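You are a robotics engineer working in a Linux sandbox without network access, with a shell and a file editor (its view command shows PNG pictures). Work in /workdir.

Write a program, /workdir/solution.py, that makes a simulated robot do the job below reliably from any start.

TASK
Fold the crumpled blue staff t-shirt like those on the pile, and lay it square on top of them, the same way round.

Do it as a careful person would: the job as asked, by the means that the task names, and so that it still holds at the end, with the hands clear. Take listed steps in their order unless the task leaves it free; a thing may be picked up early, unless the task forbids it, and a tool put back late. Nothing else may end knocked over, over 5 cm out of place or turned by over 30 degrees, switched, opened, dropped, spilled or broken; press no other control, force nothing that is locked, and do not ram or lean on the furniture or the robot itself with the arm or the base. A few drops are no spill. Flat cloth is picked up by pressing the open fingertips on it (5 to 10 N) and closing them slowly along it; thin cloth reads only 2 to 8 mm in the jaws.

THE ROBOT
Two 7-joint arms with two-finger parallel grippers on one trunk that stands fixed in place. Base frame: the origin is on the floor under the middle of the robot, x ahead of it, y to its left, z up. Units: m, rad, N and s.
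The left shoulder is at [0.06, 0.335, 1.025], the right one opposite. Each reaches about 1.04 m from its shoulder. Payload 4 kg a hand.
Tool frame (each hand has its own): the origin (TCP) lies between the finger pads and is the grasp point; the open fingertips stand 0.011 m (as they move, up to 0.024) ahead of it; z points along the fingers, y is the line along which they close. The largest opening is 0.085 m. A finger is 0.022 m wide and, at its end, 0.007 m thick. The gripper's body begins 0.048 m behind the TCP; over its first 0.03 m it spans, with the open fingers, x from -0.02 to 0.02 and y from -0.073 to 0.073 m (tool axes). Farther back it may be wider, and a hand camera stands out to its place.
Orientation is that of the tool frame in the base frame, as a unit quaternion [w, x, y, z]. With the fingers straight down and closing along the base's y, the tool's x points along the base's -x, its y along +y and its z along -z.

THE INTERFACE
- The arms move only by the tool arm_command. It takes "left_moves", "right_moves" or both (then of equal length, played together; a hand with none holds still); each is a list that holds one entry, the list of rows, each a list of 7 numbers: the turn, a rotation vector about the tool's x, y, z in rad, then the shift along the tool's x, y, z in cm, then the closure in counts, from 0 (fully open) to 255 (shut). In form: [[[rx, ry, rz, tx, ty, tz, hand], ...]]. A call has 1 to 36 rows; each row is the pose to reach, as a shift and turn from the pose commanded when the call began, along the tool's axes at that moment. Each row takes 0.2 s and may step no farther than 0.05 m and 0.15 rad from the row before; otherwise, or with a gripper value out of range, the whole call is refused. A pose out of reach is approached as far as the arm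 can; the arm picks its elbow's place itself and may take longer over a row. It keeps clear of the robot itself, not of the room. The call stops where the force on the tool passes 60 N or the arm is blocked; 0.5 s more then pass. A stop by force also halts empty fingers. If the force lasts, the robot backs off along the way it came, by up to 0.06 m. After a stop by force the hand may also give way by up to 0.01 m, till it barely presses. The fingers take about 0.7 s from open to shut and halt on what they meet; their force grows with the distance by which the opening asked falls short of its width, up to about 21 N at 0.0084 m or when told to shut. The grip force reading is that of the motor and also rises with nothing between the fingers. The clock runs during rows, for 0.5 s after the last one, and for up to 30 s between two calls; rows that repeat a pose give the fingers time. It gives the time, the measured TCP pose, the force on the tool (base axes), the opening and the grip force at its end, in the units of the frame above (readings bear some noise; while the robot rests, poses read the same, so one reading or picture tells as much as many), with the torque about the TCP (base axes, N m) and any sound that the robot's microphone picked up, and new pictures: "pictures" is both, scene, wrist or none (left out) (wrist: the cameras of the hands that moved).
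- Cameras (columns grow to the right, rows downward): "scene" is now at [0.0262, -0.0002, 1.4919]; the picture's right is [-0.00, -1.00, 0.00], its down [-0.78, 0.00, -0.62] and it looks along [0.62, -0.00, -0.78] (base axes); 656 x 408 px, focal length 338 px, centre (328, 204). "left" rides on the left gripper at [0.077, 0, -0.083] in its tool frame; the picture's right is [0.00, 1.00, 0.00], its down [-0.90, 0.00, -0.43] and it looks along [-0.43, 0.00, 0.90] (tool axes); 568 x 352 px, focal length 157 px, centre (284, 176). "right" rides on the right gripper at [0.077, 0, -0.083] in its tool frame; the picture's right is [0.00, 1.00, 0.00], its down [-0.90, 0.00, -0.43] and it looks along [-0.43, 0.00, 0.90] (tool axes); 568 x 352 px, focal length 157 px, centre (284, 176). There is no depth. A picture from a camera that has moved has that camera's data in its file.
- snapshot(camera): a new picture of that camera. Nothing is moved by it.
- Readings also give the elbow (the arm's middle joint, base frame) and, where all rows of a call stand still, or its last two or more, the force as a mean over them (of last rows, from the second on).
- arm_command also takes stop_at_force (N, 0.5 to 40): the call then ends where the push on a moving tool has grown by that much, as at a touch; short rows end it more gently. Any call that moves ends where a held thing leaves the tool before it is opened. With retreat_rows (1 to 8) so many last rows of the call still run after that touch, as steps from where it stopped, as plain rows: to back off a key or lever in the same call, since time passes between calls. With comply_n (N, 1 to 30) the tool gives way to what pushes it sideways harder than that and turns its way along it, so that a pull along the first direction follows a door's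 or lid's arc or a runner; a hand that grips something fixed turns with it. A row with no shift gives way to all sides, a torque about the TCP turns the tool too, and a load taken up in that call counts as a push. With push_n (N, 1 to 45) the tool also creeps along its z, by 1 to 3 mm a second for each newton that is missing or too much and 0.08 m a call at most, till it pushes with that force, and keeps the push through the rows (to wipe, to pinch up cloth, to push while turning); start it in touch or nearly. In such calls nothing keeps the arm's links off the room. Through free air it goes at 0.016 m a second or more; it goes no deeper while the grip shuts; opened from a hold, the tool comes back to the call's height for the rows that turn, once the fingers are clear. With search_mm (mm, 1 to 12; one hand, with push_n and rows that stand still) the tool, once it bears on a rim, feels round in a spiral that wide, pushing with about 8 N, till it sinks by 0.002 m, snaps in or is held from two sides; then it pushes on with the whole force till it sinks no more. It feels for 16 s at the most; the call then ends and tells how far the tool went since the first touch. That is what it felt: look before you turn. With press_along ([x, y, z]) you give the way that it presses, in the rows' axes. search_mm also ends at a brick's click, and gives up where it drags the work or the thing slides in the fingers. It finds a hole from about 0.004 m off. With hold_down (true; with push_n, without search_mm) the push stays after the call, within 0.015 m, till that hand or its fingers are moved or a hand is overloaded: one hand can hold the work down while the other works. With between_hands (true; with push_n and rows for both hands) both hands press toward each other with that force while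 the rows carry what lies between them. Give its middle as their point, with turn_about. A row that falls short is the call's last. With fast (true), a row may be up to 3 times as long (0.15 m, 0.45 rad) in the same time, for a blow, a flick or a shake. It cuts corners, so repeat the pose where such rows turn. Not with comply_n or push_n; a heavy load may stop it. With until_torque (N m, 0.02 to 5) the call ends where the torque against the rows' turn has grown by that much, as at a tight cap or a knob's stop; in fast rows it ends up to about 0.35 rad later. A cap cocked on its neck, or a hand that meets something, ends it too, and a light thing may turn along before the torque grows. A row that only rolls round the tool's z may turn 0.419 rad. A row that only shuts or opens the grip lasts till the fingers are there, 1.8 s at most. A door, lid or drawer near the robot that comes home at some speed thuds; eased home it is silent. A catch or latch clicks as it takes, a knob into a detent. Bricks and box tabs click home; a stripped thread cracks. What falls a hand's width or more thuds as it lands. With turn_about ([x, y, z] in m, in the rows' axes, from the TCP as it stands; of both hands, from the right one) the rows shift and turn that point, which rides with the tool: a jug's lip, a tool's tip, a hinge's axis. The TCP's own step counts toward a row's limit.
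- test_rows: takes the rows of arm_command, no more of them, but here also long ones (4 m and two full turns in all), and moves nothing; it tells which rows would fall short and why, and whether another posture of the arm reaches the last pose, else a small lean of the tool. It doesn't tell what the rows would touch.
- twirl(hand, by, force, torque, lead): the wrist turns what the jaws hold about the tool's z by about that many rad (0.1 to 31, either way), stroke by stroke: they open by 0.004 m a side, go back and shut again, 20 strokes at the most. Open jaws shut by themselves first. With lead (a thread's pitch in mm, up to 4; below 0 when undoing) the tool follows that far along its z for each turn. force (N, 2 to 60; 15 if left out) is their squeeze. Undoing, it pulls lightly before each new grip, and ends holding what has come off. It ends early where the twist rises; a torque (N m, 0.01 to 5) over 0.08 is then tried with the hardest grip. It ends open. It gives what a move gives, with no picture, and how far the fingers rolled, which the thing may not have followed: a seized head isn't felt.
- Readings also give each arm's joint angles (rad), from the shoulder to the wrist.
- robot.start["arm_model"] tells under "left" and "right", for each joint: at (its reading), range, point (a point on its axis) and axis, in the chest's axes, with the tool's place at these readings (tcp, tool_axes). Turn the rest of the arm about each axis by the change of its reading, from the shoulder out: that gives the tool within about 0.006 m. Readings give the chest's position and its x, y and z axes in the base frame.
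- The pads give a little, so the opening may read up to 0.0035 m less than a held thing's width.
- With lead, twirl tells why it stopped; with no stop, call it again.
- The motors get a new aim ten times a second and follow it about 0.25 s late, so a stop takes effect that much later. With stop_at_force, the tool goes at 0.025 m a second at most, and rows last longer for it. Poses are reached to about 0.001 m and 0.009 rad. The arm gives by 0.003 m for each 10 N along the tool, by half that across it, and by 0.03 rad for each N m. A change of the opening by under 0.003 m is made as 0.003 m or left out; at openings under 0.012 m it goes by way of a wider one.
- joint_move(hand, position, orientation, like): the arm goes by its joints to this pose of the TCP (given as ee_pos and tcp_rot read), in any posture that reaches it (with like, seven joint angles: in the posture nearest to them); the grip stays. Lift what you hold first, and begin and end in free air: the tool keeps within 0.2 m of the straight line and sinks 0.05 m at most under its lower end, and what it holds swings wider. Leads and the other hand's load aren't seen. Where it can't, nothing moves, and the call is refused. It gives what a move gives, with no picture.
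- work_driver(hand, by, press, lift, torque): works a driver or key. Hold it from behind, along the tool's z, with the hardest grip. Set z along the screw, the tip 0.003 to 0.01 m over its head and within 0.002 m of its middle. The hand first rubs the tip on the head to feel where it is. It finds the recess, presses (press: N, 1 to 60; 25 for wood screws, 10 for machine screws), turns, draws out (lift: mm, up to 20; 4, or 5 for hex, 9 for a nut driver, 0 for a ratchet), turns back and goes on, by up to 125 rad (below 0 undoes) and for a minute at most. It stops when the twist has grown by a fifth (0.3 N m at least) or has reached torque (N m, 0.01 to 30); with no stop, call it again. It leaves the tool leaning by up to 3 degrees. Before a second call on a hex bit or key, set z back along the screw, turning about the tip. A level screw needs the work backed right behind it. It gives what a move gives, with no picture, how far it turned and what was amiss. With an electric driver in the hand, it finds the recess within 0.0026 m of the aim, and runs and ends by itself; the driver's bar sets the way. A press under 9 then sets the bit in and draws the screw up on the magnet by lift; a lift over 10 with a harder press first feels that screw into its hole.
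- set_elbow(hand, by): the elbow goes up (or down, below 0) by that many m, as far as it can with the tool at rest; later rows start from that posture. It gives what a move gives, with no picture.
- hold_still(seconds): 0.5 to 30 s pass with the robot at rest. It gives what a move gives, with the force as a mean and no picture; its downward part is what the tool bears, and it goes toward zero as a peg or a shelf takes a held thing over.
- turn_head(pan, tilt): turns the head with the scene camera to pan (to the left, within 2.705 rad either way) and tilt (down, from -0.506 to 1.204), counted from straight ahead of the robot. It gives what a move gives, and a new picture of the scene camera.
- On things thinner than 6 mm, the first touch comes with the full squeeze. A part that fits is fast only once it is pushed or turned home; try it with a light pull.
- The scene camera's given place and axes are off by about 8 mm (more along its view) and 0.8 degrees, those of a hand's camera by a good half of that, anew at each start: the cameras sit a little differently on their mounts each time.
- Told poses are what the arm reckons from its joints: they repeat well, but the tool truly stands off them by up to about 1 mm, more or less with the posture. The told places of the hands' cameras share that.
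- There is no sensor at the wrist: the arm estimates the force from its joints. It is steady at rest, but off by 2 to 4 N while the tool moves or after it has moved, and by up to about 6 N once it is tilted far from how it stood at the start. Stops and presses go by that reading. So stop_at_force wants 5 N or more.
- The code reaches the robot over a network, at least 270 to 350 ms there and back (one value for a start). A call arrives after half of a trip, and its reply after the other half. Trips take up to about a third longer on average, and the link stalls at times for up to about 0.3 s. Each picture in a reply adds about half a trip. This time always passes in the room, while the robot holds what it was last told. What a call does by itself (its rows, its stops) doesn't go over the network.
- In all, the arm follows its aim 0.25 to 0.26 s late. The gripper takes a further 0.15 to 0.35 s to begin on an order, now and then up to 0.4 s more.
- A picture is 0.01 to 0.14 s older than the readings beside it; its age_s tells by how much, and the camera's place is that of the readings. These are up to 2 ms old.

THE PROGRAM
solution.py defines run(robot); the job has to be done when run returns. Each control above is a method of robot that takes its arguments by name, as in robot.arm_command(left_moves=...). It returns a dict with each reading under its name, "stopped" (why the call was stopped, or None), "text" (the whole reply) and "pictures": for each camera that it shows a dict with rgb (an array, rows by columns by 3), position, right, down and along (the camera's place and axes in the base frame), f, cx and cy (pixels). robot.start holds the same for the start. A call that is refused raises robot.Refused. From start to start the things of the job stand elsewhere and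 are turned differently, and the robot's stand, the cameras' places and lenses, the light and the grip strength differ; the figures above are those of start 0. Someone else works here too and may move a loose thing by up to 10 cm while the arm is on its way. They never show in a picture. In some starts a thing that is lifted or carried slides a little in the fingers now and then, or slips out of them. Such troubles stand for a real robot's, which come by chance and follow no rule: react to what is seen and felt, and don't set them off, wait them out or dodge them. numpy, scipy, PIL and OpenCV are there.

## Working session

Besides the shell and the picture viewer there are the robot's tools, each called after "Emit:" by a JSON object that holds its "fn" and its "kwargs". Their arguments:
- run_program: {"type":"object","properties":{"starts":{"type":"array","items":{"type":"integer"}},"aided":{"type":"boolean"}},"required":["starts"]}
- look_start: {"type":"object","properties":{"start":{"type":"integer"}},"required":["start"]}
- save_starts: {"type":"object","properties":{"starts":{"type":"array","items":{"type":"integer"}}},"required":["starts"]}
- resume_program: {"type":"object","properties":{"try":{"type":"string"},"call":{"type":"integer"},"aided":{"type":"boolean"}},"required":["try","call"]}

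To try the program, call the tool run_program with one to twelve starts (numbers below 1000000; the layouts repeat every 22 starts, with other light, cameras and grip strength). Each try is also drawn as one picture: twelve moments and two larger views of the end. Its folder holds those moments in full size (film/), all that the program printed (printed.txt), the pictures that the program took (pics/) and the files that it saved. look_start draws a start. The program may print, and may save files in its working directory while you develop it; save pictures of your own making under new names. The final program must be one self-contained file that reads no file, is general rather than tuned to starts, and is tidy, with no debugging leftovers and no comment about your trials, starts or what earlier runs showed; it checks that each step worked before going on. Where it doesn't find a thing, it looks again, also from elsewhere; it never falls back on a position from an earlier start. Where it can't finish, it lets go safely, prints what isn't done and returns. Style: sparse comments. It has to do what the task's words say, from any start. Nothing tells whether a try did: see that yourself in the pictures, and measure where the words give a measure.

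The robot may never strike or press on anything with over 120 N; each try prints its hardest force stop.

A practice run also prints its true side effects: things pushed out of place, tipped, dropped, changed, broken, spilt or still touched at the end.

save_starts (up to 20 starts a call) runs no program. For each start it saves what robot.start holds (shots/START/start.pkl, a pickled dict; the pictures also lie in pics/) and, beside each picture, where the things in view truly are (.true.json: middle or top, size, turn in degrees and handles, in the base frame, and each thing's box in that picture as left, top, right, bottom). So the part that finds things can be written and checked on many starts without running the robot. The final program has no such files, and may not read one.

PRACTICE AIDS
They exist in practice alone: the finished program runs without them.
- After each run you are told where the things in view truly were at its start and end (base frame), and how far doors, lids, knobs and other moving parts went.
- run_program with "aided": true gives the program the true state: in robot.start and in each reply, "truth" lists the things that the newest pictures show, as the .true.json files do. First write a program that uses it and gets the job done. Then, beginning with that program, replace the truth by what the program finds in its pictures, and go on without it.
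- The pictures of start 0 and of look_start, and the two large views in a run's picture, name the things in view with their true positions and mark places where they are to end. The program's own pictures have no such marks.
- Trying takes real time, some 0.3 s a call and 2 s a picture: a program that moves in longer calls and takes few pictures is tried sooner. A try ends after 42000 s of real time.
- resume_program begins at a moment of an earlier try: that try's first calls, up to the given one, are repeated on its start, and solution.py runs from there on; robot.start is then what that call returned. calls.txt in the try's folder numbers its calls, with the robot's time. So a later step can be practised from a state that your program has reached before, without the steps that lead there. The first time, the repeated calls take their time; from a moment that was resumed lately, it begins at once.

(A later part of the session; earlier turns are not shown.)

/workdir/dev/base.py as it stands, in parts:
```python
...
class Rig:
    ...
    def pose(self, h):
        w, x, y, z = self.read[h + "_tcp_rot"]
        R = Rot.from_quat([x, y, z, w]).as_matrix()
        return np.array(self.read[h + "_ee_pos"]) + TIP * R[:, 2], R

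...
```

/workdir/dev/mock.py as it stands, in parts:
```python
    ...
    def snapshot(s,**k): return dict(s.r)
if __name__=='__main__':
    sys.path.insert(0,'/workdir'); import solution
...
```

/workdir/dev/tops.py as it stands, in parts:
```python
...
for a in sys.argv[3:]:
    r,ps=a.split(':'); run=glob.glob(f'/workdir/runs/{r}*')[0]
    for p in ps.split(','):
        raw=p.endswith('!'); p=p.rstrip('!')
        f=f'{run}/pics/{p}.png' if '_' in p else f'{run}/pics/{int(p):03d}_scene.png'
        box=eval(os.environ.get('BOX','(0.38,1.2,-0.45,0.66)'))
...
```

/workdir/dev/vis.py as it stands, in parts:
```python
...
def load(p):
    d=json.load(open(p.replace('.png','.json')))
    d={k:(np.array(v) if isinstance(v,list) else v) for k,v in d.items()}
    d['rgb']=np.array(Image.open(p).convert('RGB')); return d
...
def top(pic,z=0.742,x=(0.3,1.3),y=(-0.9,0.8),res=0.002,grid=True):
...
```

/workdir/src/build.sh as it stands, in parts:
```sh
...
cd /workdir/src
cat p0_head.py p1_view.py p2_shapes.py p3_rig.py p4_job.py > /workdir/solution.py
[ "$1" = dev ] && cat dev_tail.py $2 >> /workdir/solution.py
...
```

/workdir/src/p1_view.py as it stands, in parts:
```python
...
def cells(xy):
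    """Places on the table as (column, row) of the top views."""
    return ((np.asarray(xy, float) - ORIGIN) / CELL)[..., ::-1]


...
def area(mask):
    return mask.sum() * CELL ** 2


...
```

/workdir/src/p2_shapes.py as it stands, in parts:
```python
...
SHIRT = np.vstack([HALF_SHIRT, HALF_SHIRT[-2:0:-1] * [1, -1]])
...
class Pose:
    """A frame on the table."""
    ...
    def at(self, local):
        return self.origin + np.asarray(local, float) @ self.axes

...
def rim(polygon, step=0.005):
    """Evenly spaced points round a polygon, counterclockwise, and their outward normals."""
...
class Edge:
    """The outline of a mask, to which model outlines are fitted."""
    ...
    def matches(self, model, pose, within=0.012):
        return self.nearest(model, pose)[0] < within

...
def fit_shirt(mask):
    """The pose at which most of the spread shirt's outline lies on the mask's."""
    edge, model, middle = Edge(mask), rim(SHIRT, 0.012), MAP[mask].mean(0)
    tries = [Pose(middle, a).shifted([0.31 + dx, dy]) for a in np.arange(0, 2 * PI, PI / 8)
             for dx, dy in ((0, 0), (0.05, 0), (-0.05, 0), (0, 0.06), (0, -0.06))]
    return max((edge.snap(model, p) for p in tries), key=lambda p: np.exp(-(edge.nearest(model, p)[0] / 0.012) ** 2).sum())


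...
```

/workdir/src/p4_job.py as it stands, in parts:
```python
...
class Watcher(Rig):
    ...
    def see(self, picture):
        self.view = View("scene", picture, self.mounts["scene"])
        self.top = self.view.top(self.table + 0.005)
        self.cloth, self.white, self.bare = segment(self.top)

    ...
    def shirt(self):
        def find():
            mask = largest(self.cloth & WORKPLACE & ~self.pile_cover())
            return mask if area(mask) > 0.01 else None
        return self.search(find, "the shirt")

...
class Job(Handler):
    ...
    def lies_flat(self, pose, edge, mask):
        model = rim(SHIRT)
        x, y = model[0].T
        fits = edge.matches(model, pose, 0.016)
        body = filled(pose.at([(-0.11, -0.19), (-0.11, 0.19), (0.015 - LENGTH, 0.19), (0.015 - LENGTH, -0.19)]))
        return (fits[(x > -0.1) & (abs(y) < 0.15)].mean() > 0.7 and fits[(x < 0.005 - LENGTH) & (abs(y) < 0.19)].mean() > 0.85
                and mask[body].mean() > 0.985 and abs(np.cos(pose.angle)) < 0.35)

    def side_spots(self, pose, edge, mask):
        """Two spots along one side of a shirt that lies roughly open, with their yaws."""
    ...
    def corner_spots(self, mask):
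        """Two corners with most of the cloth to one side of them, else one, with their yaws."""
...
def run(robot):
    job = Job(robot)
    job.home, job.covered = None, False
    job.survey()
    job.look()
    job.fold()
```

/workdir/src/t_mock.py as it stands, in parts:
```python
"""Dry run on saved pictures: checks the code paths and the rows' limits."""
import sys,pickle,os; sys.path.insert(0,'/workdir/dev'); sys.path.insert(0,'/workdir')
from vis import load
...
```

View /workdir/pics/t.png

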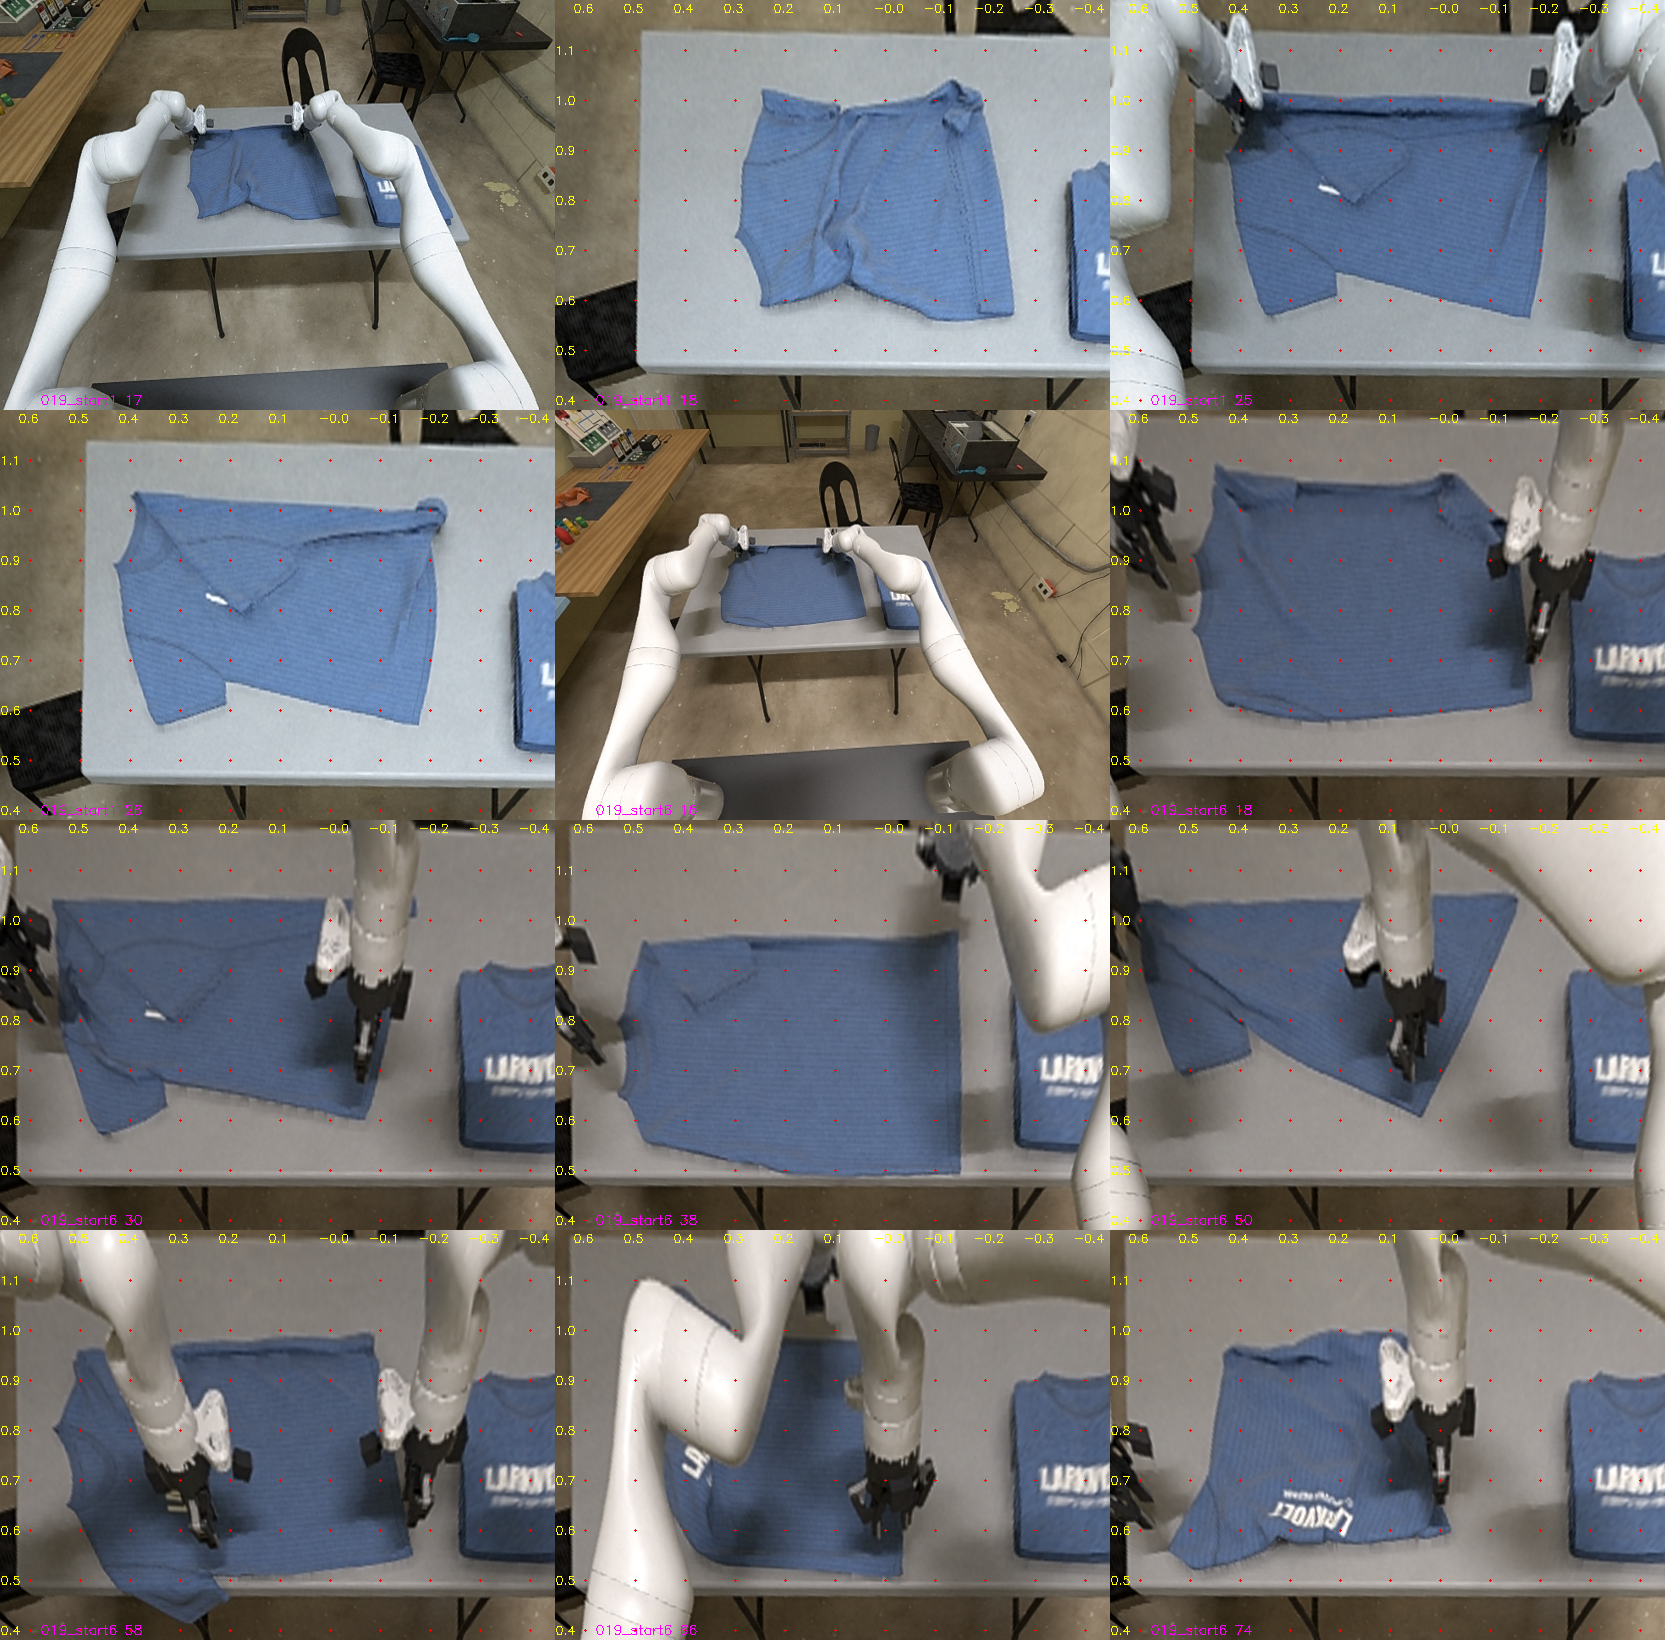

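```bash
cd /workdir/src; ls ../runs/019_start6 ../runs/019_start1; cat > replay.py <<'EOF'
"""replay.py run:pic,pic ... : what the spreading step decides on saved pictures"""
import sys,glob,os,pickle; sys.path.insert(0,'/workdir/dev')
from vis import load, Image
src=''.join(open(f'/workdir/src/{f}.py').read() for f in ('p0_head','p1_view','p2_shapes','p3_rig','p4_job'))
exec(src)
np.set_printoptions(suppress=True,precision=3,linewidth=200)
def job_of(run):
    j=Job.__new__(Job)
    fs=sorted(glob.glob(run+'/**/state_*.pkl',recursive=True),key=lambda f:float(f.split('state_')[-1][:-4]))
    if fs:
        for k,v in pickle.load(open(fs[0],'rb')).items():
            setattr(j,k,Pose(*v[1:]) if isinstance(v,tuple) and len(v)==3 and isinstance(v[0],str) else v)
    else:
        s=int(run.split('start')[-1]); j.mounts=pickle.load(open('/workdir/src/cal.pkl','rb'))[s][1]
        j.table,j.print_z,j.pile_top,j.near_edge,j.left_edge=0.74,0.775,0.779,0.48,0.508; j.pile=Pose((0.71,-0.504),0.02)
    j.tried=[]; return j
if __name__=='__main__':
    ims=[]
    for a in sys.argv[1:]:
        r,ps=a.split(':'); run=glob.glob(f'/workdir/runs/{r}*')[0]; j=job_of(run)
        for p in ps.split(','):
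            j.see(load(f'{run}/pics/{int(p):03d}_scene.png')); m=j.shirt(); pose=fit_shirt(m); e=Edge(m); model=rim(SHIRT); ok=e.matches(model,pose,0.016)
            side=j.side_spots(pose,e,m) if area(m)>0.2 else None
            try: hold=side or j.corner_spots(m)
            except Mishap: hold=({},{})
            flat=j.lies_flat(pose,e,m)
            txt=f"{r} {p} fit={ok.mean():.2f} A={area(m):.2f} w={1e4*area(j.white&m):.0f} {'FLAT' if flat else ''} {'side' if side else 'corner'}"
            print(txt,pose.origin,round(np.degrees(pose.angle)),hold[0])
            im=j.top.clip(0,255).astype(np.uint8); C=lambda q:tuple(np.round(cells(q)).astype(int).tolist())
            for q,k in zip(pose.at(model[0]),ok): cv2.circle(im,C(q),0,(0,255,0) if k else (255,0,0),-1)
            for h,q in hold[0].items(): cv2.circle(im,C(q),4,(255,255,0) if h=='left' else (255,0,255),2)
            im=np.ascontiguousarray(im[65:400,230:660][::-1,::-1]); cv2.putText(im,txt,(3,12),0,0.42,(255,255,0),1); ims.append(im)
    while len(ims)%4: ims.append(ims[0]*0)
    Image.fromarray(np.vstack([np.hstack(ims[i:i+4]) for i in range(0,len(ims),4)])).save('/workdir/pics/t.png')
EOF
python3 replay.py 019_start1:18,26 019_start6:17,29,37,49,57,65,73,80,87 017_start3:14
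```

```text
../runs/019_start1:
calls.txt
film
film.png
pics
printed.txt
solution.py
state_24.5.pkl
state_58.4.pkl
state_91.2.pkl

../runs/019_start6:
calls.txt
film
film.png
pics
printed.txt
solution.py
state_135.3.pkl
state_177.7.pkl
state_210.9.pkl
state_252.4.pkl
state_27.8.pkl
state_291.5.pkl
state_325.5.pkl
state_360.0.pkl
state_58.5.pkl
state_98.7.pkl
019_start1 18 fit=0.37 A=0.22 w=0  corner [0.676 0.287] 107 {'left': array([0.621, 0.238]), 'right': array([ 0.604, -0.238])}
019_start1 26 fit=0.56 A=0.26 w=4  side [0.975 0.431] 76 {'left': array([0.733, 0.388]), 'right': array([ 0.612, -0.159])}
019_start6 17 fit=0.43 A=0.29 w=0  corner [0.766 0.501] 96 {'left': array([0.745, 0.453]), 'right': array([ 0.626, -0.176])}
019_start6 29 fit=0.57 A=0.27 w=4  side [0.955 0.529] 78 {'left': array([0.71 , 0.478]), 'right': array([ 0.612, -0.072])}
019_start6 37 fit=0.68 A=0.30 w=0 FLAT corner [0.705 0.517] 91 {'left': array([0.914, 0.45 ]), 'right': array([ 0.941, -0.139])}
019_start6 49 fit=0.52 A=0.23 w=0  side [1.085 0.542] 66 {'left': array([0.827, 0.534]), 'right': array([0.622, 0.033])}
019_start6 57 fit=0.52 A=0.30 w=81  side [0.652 0.533] 100 {'left': array([0.522, 0.195]), 'right': array([ 0.555, -0.153])}
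019_start6 65 fit=0.41 A=0.22 w=42  side [1.184 0.205] 2 {'left': array([0.942, 0.114]), 'right': array([ 0.519, -0.021])}
019_start6 73 fit=0.27 A=0.20 w=64  corner [0.9   0.353] 41 {'left': array([0.551, 0.5  ]), 'right': array([ 0.599, -0.01 ])}
019_start6 80 fit=0.49 A=0.24 w=0  side [1.226 0.274] 18 {'left': array([0.885, 0.379]), 'right': array([0.532, 0.277])}
019_start6 87 fit=0.23 A=0.21 w=1  corner [ 0.9   -0.066] -57 {'left': array([0.924, 0.377]), 'right': array([ 0.525, -0.112])}
017_start3 14 fit=0.52 A=0.30 w=0  side [0.857 0.44 ] 85 {'left': array([0.637, 0.359]), 'right': array([ 0.593, -0.203])}
```

View /workdir/pics/t.png

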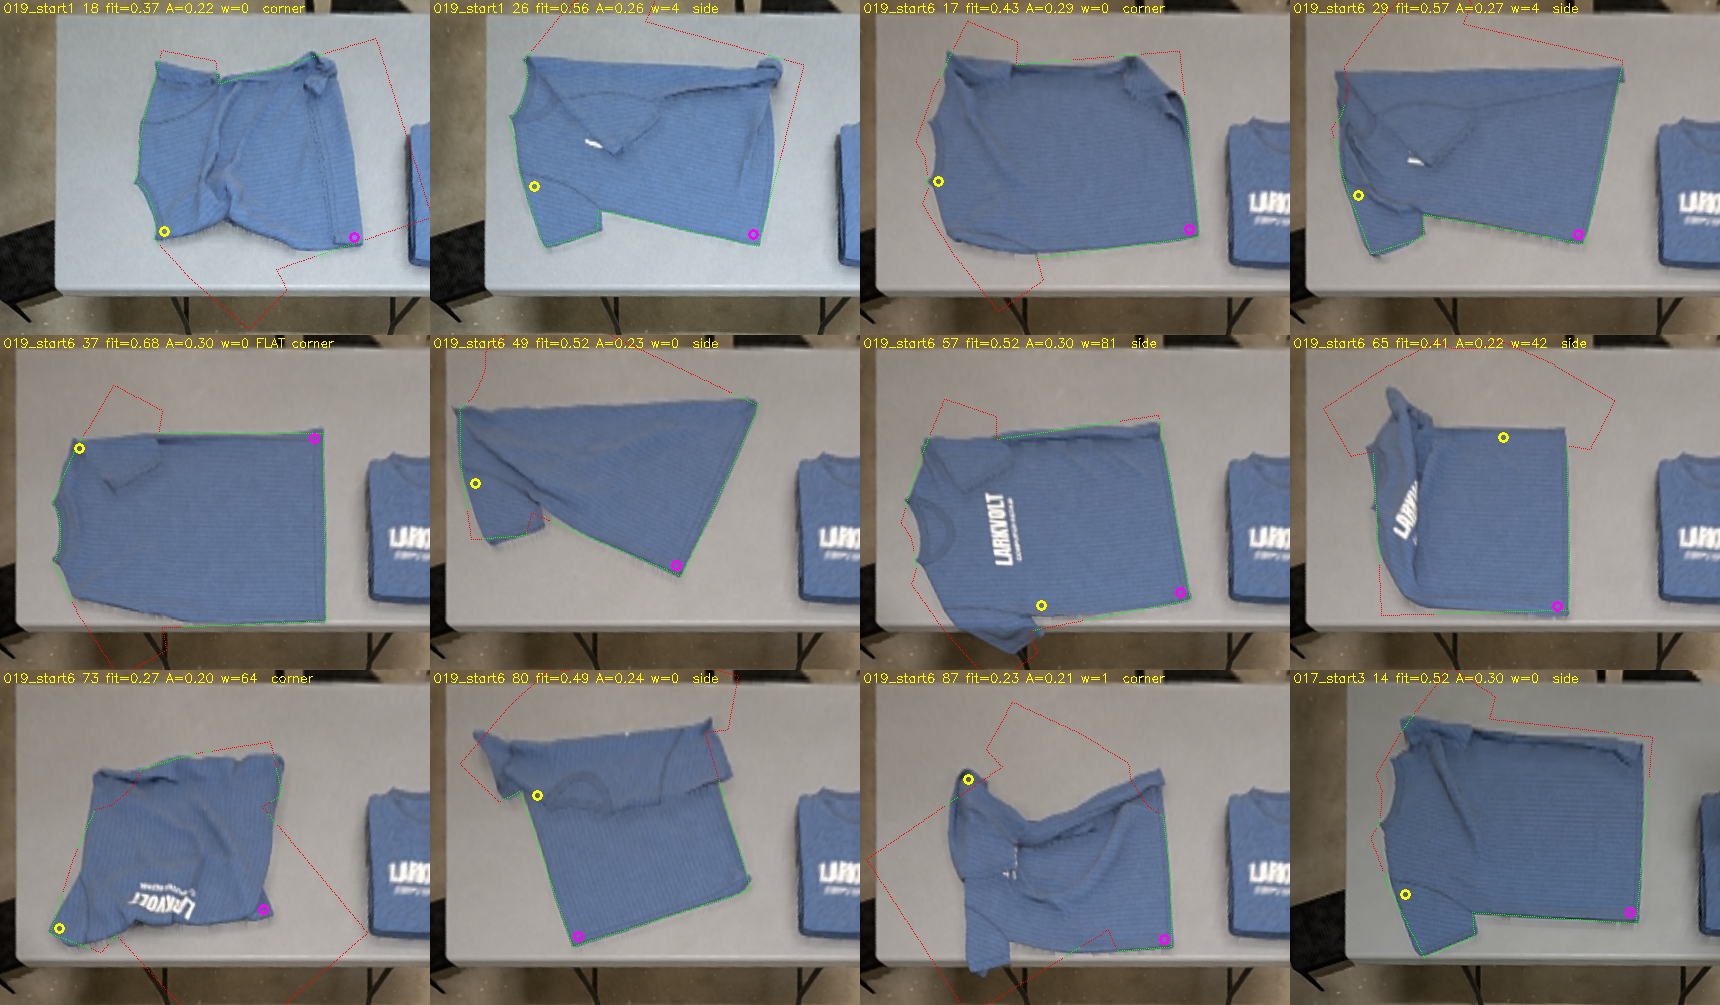

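```bash
cd /workdir/src; wc -l *.py; cat p0_head.py p1_view.py
```

```text
   55 dev_tail.py
   11 hdr.py
   40 p0_head.py
  160 p1_view.py
  119 p2_shapes.py
  130 p3_rig.py
  462 p4_job.py
   34 replay.py
   21 t_cal.py
   16 t_heap.py
   32 t_mock.py
   15 t_pile.py
   13 t_seg.py
   25 t_shapes.py
    5 t_states.py
 1138 total
"""Spreads the crumpled t-shirt, folds it like those on the pile and lays it on top of them.

Every fold is a tuck: two hands pinch the fold line, lift till the flap hangs and lay the shirt back over it, so
the print stays up. The side folds are made on the pile, which is slid into both hands' reach and back for that.
"""
import itertools

import cv2
import numpy as np
from scipy import ndimage as ndi
from scipy.optimize import least_squares
from scipy.spatial import cKDTree
from scipy.spatial.transform import Rotation as Rot

PI = np.pi


def unit(v):
    v = np.asarray(v, float)
    return v / (np.linalg.norm(v) + 1e-12)


def heading(angle):
    return np.array([np.cos(angle), np.sin(angle)])


def bearing(v):
    return np.arctan2(v[1], v[0])


def wrapped(angle):
    return (angle + PI) % (2 * PI) - PI


def rotvec(v):
    return Rot.from_rotvec(v).as_matrix()


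def turn_between(a, b):
    return Rot.from_matrix(a.T @ b).as_rotvec()


# ---------------------------------------------------------------- pictures

CELL = 0.0025
ORIGIN = np.array([0.2, -1.0])
MAP = ORIGIN + CELL * np.moveaxis(np.mgrid[:480, :760], 0, -1)
WORKPLACE = (abs(MAP[..., 0] - 0.78) < 0.42) & (abs(MAP[..., 1] + 0.08) < 0.75)


def cells(xy):
    """Places on the table as (column, row) of the top views."""
    return ((np.asarray(xy, float) - ORIGIN) / CELL)[..., ::-1]


def places(uv):
    return ORIGIN + CELL * np.asarray(uv, float)[..., ::-1]


def sample(image, xy):
    uv = cells(xy)
    return ndi.map_coordinates(image.astype(np.float32), [uv[..., 1], uv[..., 0]], order=1)


def disk(radius):
    n = 2 * int(round(radius / CELL)) + 1
    return cv2.getStructuringElement(cv2.MORPH_ELLIPSE, (n, n))


def grown(mask, radius):
    return (cv2.dilate if radius > 0 else cv2.erode)(mask.astype(np.uint8), disk(abs(radius))) > 0


def filled(polygon):
    mask = np.zeros(MAP.shape[:2], np.uint8)
    cv2.fillPoly(mask, [np.round(16 * cells(polygon)).astype(np.int32)], 1, shift=4)
    return mask > 0


def largest(mask):
    labels, n = ndi.label(mask)
    return labels == 1 + np.argmax(np.bincount(labels.ravel(), minlength=2)[1:])


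def area(mask):
    return mask.sum() * CELL ** 2


def outline(mask):
    contours, _ = cv2.findContours(mask.astype(np.uint8), cv2.RETR_EXTERNAL, cv2.CHAIN_APPROX_NONE)
    return ndi.gaussian_filter1d(places(max(contours, key=len)[:, 0]), 1.0, axis=0, mode="wrap")


class View:
    """A picture with its camera, whose mount may be corrected by a turn and a shift in its own axes."""

    def __init__(self, name, picture, mount=np.zeros(6)):
        self.name, self.picture = name, picture
        axes = np.array([picture[k] for k in ("right", "down", "along")], float).T
        self.position = picture["position"] + axes @ mount[3:]
        self.axes = axes @ rotvec(mount[:3])
        self.centre = np.array([picture["cx"], picture["cy"]]) - 0.5

    def pixels(self, points):
        d = (points - self.position) @ self.axes
        return self.centre + self.picture["f"] * d[..., :2] / np.maximum(d[..., 2:], 1e-3)

    def rays(self, pixels):
        return np.c_[(pixels - self.centre) / self.picture["f"], np.ones(len(pixels))] @ self.axes.T

    def top(self, z):
        """The picture as seen from above, true for things at height z."""
        uv = self.pixels(np.dstack([MAP, np.full(MAP.shape[:2], z)])).astype(np.float32)
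        return cv2.remap(self.picture["rgb"].astype(np.float32), uv[..., 0], uv[..., 1], cv2.INTER_LINEAR)


def blueness(top):
    smooth = cv2.GaussianBlur(top, (0, 0), 0.8)
    return (smooth[..., 2] - smooth[..., 0]) / (smooth[..., 2] + smooth[..., 0] + 20)


def bluest(blue):
    """The parts of a top view that are surely cloth."""
    return grown(grown(blue > max(np.percentile(blue[WORKPLACE], 97) - 0.08, 0.08), -0.015), 0.015) & WORKPLACE


def segment(top):
    """Masks of the blue cloth (with its print), of the print and of the bare table."""
    blue, light = blueness(top), top.mean(2)
    sure = bluest(blue)
    ring = grown(sure, 0.05) & ~grown(sure, 0.015) & (light > 30)
    if not ring.any():
        return ring, ring, ring
    ring &= light >= np.median(light[ring])
    grey = np.median(blue[ring])
    share = (blue - grey) / (np.median(blue[sure]) - grey)
    cloth = grown(grown(share > 0.42, -0.003), 0.003)
    whole = ndi.binary_fill_holes(cloth)
    white = grown(whole, -0.006) & (share < 0.6) & (light > 1.4 * np.median(light[sure]))
    return whole, white, (abs(share) < 0.25) & (light > 0.55 * np.median(light[ring])) & ~whole


def common_height(a, b):
    """The height at which the cloth in two views coincides best."""
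    def overlap(z):
        tops = a.top(z), b.top(z)
        one, other = (bluest(blueness(t)) for t in tops)
        return (one & other).sum() / (((one | other) & (tops[0][..., 2] > 0) & (tops[1][..., 2] > 0)).sum() + 1)
    return max(np.arange(0.6, 0.93, 0.015), key=overlap)


def tracks(views, z):
    """Spots on the cloth that several views show: rows of spot, view, pixel column and pixel row."""
    tops = [v.top(z) for v in views]
    greys = [np.log(t[..., 0] + 30) for t in tops]
    half, slack, found, spots = 11, 16, [], []
    for top, grey in zip(tops, greys):
        near = grown(segment(top)[0], 0.005) & grown(top[..., 2] > 0, -0.04)
        corners = cv2.goodFeaturesToTrack(cv2.GaussianBlur(grey, (0, 0), 1.2), 30, 0.03, 9, mask=near.astype(np.uint8), blockSize=7)
        for u, v in [] if corners is None else corners[:, 0].astype(int):
            if min(u, v, grey.shape[1] - 1 - u, grey.shape[0] - 1 - v) < half + slack:
                continue
            patch, seen, r = grey[v - half:v + half + 1, u - half:u + half + 1], [], half + slack
            for k, other in enumerate(greys):
                score = cv2.matchTemplate(other[v - r:v + r + 1, u - r:u + r + 1], patch, cv2.TM_CCOEFF_NORMED)
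                j, i = np.unravel_index(np.argmax(score), score.shape)
                if score[j, i] > 0.8 and 0 < min(i, j) and max(i, j) < 2 * slack:
                    fine = [0.5 * (s[0] - s[2]) / (s[0] - 2 * s[1] + s[2] - 1e-9) for s in (score[j, i - 1:i + 2], score[j - 1:j + 2, i])]
                    seen.append([len(spots), k, *views[k].pixels(np.r_[places(np.add([u + i - slack, v + j - slack], fine)), z])])
            if len(seen) >= 3:
                found += seen
                spots.append((u, v))
    return np.array(found).reshape(-1, 4)


def adjust(views, z):
    """The mount corrections that make the views agree, and the tracked spots in space."""
    found, names = tracks(views, z), sorted({v.name for v in views})
    spot, which = found[:, :2].astype(int).T
    spread = np.array([[0.008] * 3 + [0.008] * 3 if n == "scene" else [0.0045] * 3 + [0.004] * 3 for n in names])
    weight = np.ones(len(found))

    def misses(x):
        mounts = dict(zip(names, x.reshape(-1, 6) * spread))
        start, way = np.zeros((2, len(found), 3))
        for k, v in enumerate(views):
            v = View(v.name, v.picture, mounts[v.name])
            start[which == k], way[which == k] = v.position, v.rays(found[which == k, 2:])
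        across = np.eye(3) - way[:, :, None] * way[:, None] / (way ** 2).sum(1)[:, None, None]
        A, b = np.zeros((spot.max() + 1, 3, 3)), np.zeros((spot.max() + 1, 3, 1))
        np.add.at(A, spot, weight[:, None, None] * across)
        np.add.at(b, spot, weight[:, None, None] * across @ start[..., None])
        points = np.linalg.solve(A, b)[..., 0]
        return (across @ (points[spot] - start)[..., None])[..., 0] / 0.002, points, mounts

    x = np.zeros(spread.size)
    for scale in (4, 2, 1, 0.6, 0.4, 0.4):
        x = least_squares(lambda x: np.r_[(misses(x)[0] * np.sqrt(weight)[:, None]).ravel(), x], x).x
        weight = 1 / (1 + (misses(x)[0] ** 2).sum(1) / scale ** 2)
    return misses(x)[1:]
```

```bash
cd /workdir/src; cat p2_shapes.py p3_rig.py
```

```text
# ---------------------------------------------------------------- shapes

# The shirt's frame: origin between the collar's peaks, x toward the collar, y to the left of that.
LENGTH, HALF_BODY, HALF_SPAN = 0.68, 0.237, 0.365
HALF_SHIRT = np.array([(-LENGTH, 0), (-LENGTH, -0.234), (-0.27, -0.243), (-0.28, -0.3), (-0.16, -HALF_SPAN),
                       (-0.06, -0.205), (0, -0.078), (-0.018, -0.04), (-0.02, 0)])
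SHIRT = np.vstack([HALF_SHIRT, HALF_SHIRT[-2:0:-1] * [1, -1]])
PRINT_DROP = 0.221
FOLDED = np.array([0.372, 0.286])
PILE_PRINT_DROP = 0.048
PRINT_SKEW = 0.015


class Pose:
    """A frame on the table."""

    def __init__(self, origin, angle):
        self.origin, self.angle = np.asarray(origin, float), wrapped(angle)
        self.axes = np.array([heading(angle), heading(angle + PI / 2)])

    def at(self, local):
        return self.origin + np.asarray(local, float) @ self.axes

    def local(self, xy):
        return (np.asarray(xy, float) - self.origin) @ self.axes.T

    def shifted(self, local):
        return Pose(self.at(local), self.angle)


def box(size):
    return np.array([(-1, -1), (1, -1), (1, 1), (-1, 1)]) * np.asarray(size) / 2


def rim(polygon, step=0.005):
    """Evenly spaced points round a polygon, counterclockwise, and their outward normals."""
    polygon = np.asarray(polygon, float)
    if cv2.contourArea(polygon.astype(np.float32), oriented=True) < 0:
        polygon = polygon[::-1]
    closed = np.vstack([polygon, polygon[:1]])
    way = np.r_[0, np.cumsum(np.linalg.norm(np.diff(closed, axis=0), axis=1))]
    points = np.c_[tuple(np.interp(np.arange(0, way[-1] - step / 2, step), way, c) for c in closed.T)]
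    along = np.roll(points, -2, 0) - np.roll(points, 2, 0)
    return points, along[:, ::-1] * [1, -1] / (np.linalg.norm(along, axis=1, keepdims=True) + 1e-9)


class Edge:
    """The outline of a mask, to which model outlines are fitted."""

    def __init__(self, mask):
        self.points, self.normals = rim(outline(mask), CELL)
        self.tree = cKDTree(np.c_[self.points, 0.015 * self.normals])

    def nearest(self, model, pose):
        return self.tree.query(np.c_[pose.at(model[0]), 0.015 * model[1] @ pose.axes])

    def matches(self, model, pose, within=0.012):
        return self.nearest(model, pose)[0] < within

    def snap(self, model, pose, scales=(0.06, 0.04, 0.03, 0.02, 0.015, 0.01, 0.01, 0.007, 0.007)):
        for scale in scales:
            miss, k = self.nearest(model, pose)
            points, n = pose.at(model[0]), self.normals[k]
            middle = points.mean(0)
            arm = points - middle
            J = np.c_[n, arm[:, 0] * n[:, 1] - arm[:, 1] * n[:, 0]]
            weighted = J.T / (1 + (miss / scale) ** 2) ** 2
            step = np.linalg.solve(weighted @ J + np.diag([0.3, 0.3, 0.01]), weighted @ ((self.points[k] - points) * n).sum(1))
            pose = Pose(Pose(middle + step[:2], step[2]).at(pose.origin - middle), pose.angle + step[2])
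        return pose


def part(model, chosen):
    return model[0][chosen], model[1][chosen]


def prints(top, white):
    """The whole prints in a top view, as poses with x toward the collar."""
    labels, n = ndi.label(grown(white, 0.012))
    found = []
    for k in range(1, n + 1):
        patch, red = labels == k, top[..., 0]
        if area(patch) < 0.008:
            continue
        ground = np.median(red[patch & ~grown(white, 0.005)])
        weight = np.clip(red[patch] - ground - 0.15 * (np.percentile(red[patch], 95) - ground), 0, None)
        middle = np.average(MAP[patch], 0, weight)
        spread, axes = np.linalg.eigh(np.cov(MAP[patch].T, aweights=weight))
        up = axes[:, 0] * -np.sign(weight @ ((MAP[patch] - middle) @ axes[:, 0]) ** 3)
        if 0.044 < spread[1] ** 0.5 < 0.06 and 0.012 < spread[0] ** 0.5 < 0.028:
            found.append(Pose(middle, bearing(up) - PRINT_SKEW))
    return found


def fit_shirt(mask):
    """The pose at which most of the spread shirt's outline lies on the mask's."""
    edge, model, middle = Edge(mask), rim(SHIRT, 0.012), MAP[mask].mean(0)
    tries = [Pose(middle, a).shifted([0.31 + dx, dy]) for a in np.arange(0, 2 * PI, PI / 8)
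             for dx, dy in ((0, 0), (0.05, 0), (-0.05, 0), (0, 0.06), (0, -0.06))]
    return max((edge.snap(model, p) for p in tries), key=lambda p: np.exp(-(edge.nearest(model, p)[0] / 0.012) ** 2).sum())


def corners(top, mask):
    """Spots just inside the corners of the cloth, each with a merit that is high for sharp and smooth ones."""
    points = rim(outline(mask), CELL)[0]
    ahead, behind = np.roll(points, -12, 0) - points, np.roll(points, 12, 0) - points
    opening = np.angle((behind @ [1, 1j]) / (ahead @ [1, 1j])) % (2 * PI)
    shade = np.log(top[..., 2] + 10)
    creases = abs(ndi.gaussian_filter(shade, 1.2) - ndi.gaussian_filter(shade, 3))
    inner, found = grown(mask, -0.012), []
    for k in np.flatnonzero((opening == ndi.minimum_filter1d(opening, 25, mode="wrap")) & (opening < 2.4)):
        inward = unit(ahead[k] + behind[k])
        spot = points[k] + inward * min(0.019 / np.sin(opening[k] / 2), 0.04)
        near = inner & (np.linalg.norm(MAP - spot, axis=2) < 0.035)
        if near.sum() > 20:
            found.append((spot, -max(opening[k] - 1.7, 0) - min(20 * creases[near].mean(), 1.0)))
    return found


# ---------------------------------------------------------------- arms

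HANDS = ("left", "right")
SIDE = {"left": 1, "right": -1}
SHOULDER = {h: np.array([0.06, 0.335 * s, 1.025]) for h, s in SIDE.items()}
UPPER_ARM, FOREARM, HAND_LENGTH = 0.421, 0.314, 0.31
TIP = 0.016
SHUT = 255


def frame(yaw, lean):
    """Fingers down and rolled by yaw, then leaning by a vector (rad) that tells where they point."""
    return rotvec([lean[1], -lean[0], 0]) @ rotvec([0, 0, yaw]) @ np.diag([-1.0, 1.0, -1.0])


def strain(hand, p, leans):
    """By how much the arm's span and its wrist's bend fall short of p, for each lean."""
    a = np.linalg.norm(leans, axis=1)
    along = np.c_[leans * np.sinc(a / PI)[:, None], -np.cos(a)]
    wrist = p - SHOULDER[hand] - (HAND_LENGTH + TIP) * along
    span, flat = np.linalg.norm(wrist, axis=1), np.linalg.norm(wrist[:, :2], axis=1)
    elbow = np.arccos(np.clip((span ** 2 + FOREARM ** 2 - UPPER_ARM ** 2) / (2 * span * FOREARM), -1, 1))
    rise = np.arctan2(wrist[:, 2], flat) - elbow
    forearm = np.c_[wrist[:, :2] * (np.cos(rise) / flat)[:, None], np.sin(rise)]
    bend = np.arccos(np.clip((forearm * along).sum(1), -1, 1))
    return np.maximum(span - 0.715, 0) + 0.1 * np.maximum(bend - 1.75, 0)


def reaching_lean(hand, p, lean):
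    """The given lean, plus the least lean away from the shoulder with which the arm reaches p."""
    leans = lean + np.outer(np.arange(0, 2.4, 0.004), unit((p - SHOULDER[hand])[:2]))
    return leans[np.argmin(strain(hand, p, leans))]


def level_lean(hand, p, yaw, ahead=0):
    """A lean that reaches p with both fingertips level and the camera clear of the table, or None."""
    leans = np.outer(sorted(np.arange(-0.85, 0.45, 0.02), key=lambda a: abs(a - ahead * np.cos(yaw))), heading(yaw))
    fits = strain(hand, p, leans) == 0
    return leans[np.argmax(fits)] if fits.any() else None


class Rig:
    """Moves the points between the fingertips through states [x, y, z, yaw, closure, lean x, lean y]."""

    def __init__(self, robot):
        self.robot, self.read = robot, dict(robot.start)
        self.aim, self.at = {}, {}
        for h in HANDS:
            p, R = self.aim[h] = self.measured(h)
            lean = np.arccos(np.clip(-R[2, 2], -1, 1)) * unit(R[:2, 2])
            yaw = -bearing((frame(0, lean).T @ R)[:2, 0])
            yaw = SIDE[h] * ((SIDE[h] * yaw + 0.6) % (2 * PI) - 0.6)
            closure = SHUT if self.gap(h) < 0.015 else max(SHUT * (1 - self.gap(h) / 0.085), 0)
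            self.at[h] = np.array([*p, yaw, closure, *lean])

    def measured(self, h):
        R = Rot.from_quat(np.roll(self.read[h + "_tcp_rot"], -1)).as_matrix()
        return self.read[h + "_ee_pos"] + TIP * R[:, 2], R

    def gap(self, h):
        return self.read[h + "_finger_gap"]

    @staticmethod
    def turn_of(h, state):
        return frame(state[3], reaching_lean(h, state[:3], state[5:]))

    def plan(self, ways):
        """States, one a row, through the legs of both hands in step."""
        at, paths, u = dict(self.at), {h: [] for h in ways}, np.linspace(0, 1, 41)
        for k in range(max(map(len, ways.values()))):
            legs = {h: way[k] if k < len(way) else {} for h, way in ways.items()}
            pace, cost, to = min(leg.get("pace", 0.046) for leg in legs.values()), np.full(40, 1e-6), {}
            for h, leg in legs.items():
                s = to[h] = at[h].copy()
                s[:2], s[2], s[3] = leg.get("xy", s[:2]), leg.get("z", s[2]), leg.get("yaw", s[3])
                s[4], s[5:] = leg.get("grip", s[4]), leg.get("lean", s[5:])
                s[:3] += leg.get("by", 0)
                turns = Rot.from_matrix([self.turn_of(h, state) for state in at[h] + np.outer(u, s - at[h])])
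                cost = np.maximum(cost, (turns[:-1].inv() * turns[1:]).magnitude() / 0.125)
                cost = np.maximum(cost, np.linalg.norm((s - at[h])[:3]) / 40 / pace)
            total = np.r_[0, np.cumsum(cost)]
            n = max(int(np.ceil(total[-1] - 1e-3)), *(leg.get("rows", 1) for leg in legs.values()))
            for h in ways:
                paths[h] += [at[h] + f * (to[h] - at[h]) for f in np.interp(np.arange(1, n + 1) / n, total / total[-1], u)]
            at = to
        return {h: np.array(path) for h, path in paths.items()}

    def rows(self, paths):
        """The paths as rows from the commanded poses, with steps that are too long split."""
        table = []
        for h, path in paths.items():
            p0, R0 = self.aim[h]
            rows = [np.r_[np.zeros(6), self.at[h][4]]]
            for s in path:
                R = self.turn_of(h, s)
                turn, shift = turn_between(R0, R), R0.T @ (s[:3] - p0 - TIP * (R[:, 2] - R0[:, 2]))
                turn = min((turn, turn - 2 * PI * unit(turn)), key=lambda t: np.linalg.norm(t - rows[-1][:3]))
                rows.append(np.r_[turn, 100 * shift, s[4]])
            table.append(rows)
        table, steps = np.swapaxes(table, 0, 1), []
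        for a, b in zip(table, table[1:]):
            turn = (Rot.from_rotvec(a[:, :3]).inv() * Rot.from_rotvec(b[:, :3])).magnitude().max()
            n = int(max(turn / 0.145, np.linalg.norm((b - a)[:, 3:6], axis=1).max() / 4.9)) + 1
            steps += [a + (b - a) * (i + 1) / n for i in range(n)]
        return {h + "_moves": [[[*map(float, r[i, :6]), int(round(r[i, 6]))] for r in steps]] for i, h in enumerate(paths)}

    def move(self, ways, pictures="none", **options):
        """Runs each hand's legs (dicts of xy, z, by, yaw, grip, lean, rows, pace); gives why it stopped, or None."""
        paths = self.plan(ways)
        n = len(next(iter(paths.values())))
        for chunk in np.array_split(np.arange(n), -(-n // 30)):
            parts = {h: path[chunk] for h, path in paths.items()}
            reply = self.robot.arm_command(**self.rows(parts), pictures=pictures if chunk[-1] == n - 1 else "none", **options)
            self.read.update(reply)
            for h, states in parts.items():
                s, (p, R) = states[-1].copy(), self.measured(h)
                if reply["stopped"] or "push_n" in options or np.linalg.norm(p - s[:3]) > 0.025:
                    if reply["stopped"]:
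                        s = min(states[::-1], key=lambda state: np.linalg.norm(state[:3] - p)).copy()
                    s[:3] = p
                    astray = np.linalg.norm(turn_between(self.turn_of(h, s), R)) > 0.02
                    self.aim[h] = p, R if astray else self.turn_of(h, s)
                else:
                    self.aim[h] = s[:3].copy(), self.turn_of(h, s)
                self.at[h] = s
            if reply["stopped"]:
                return reply["stopped"]
        return None
```

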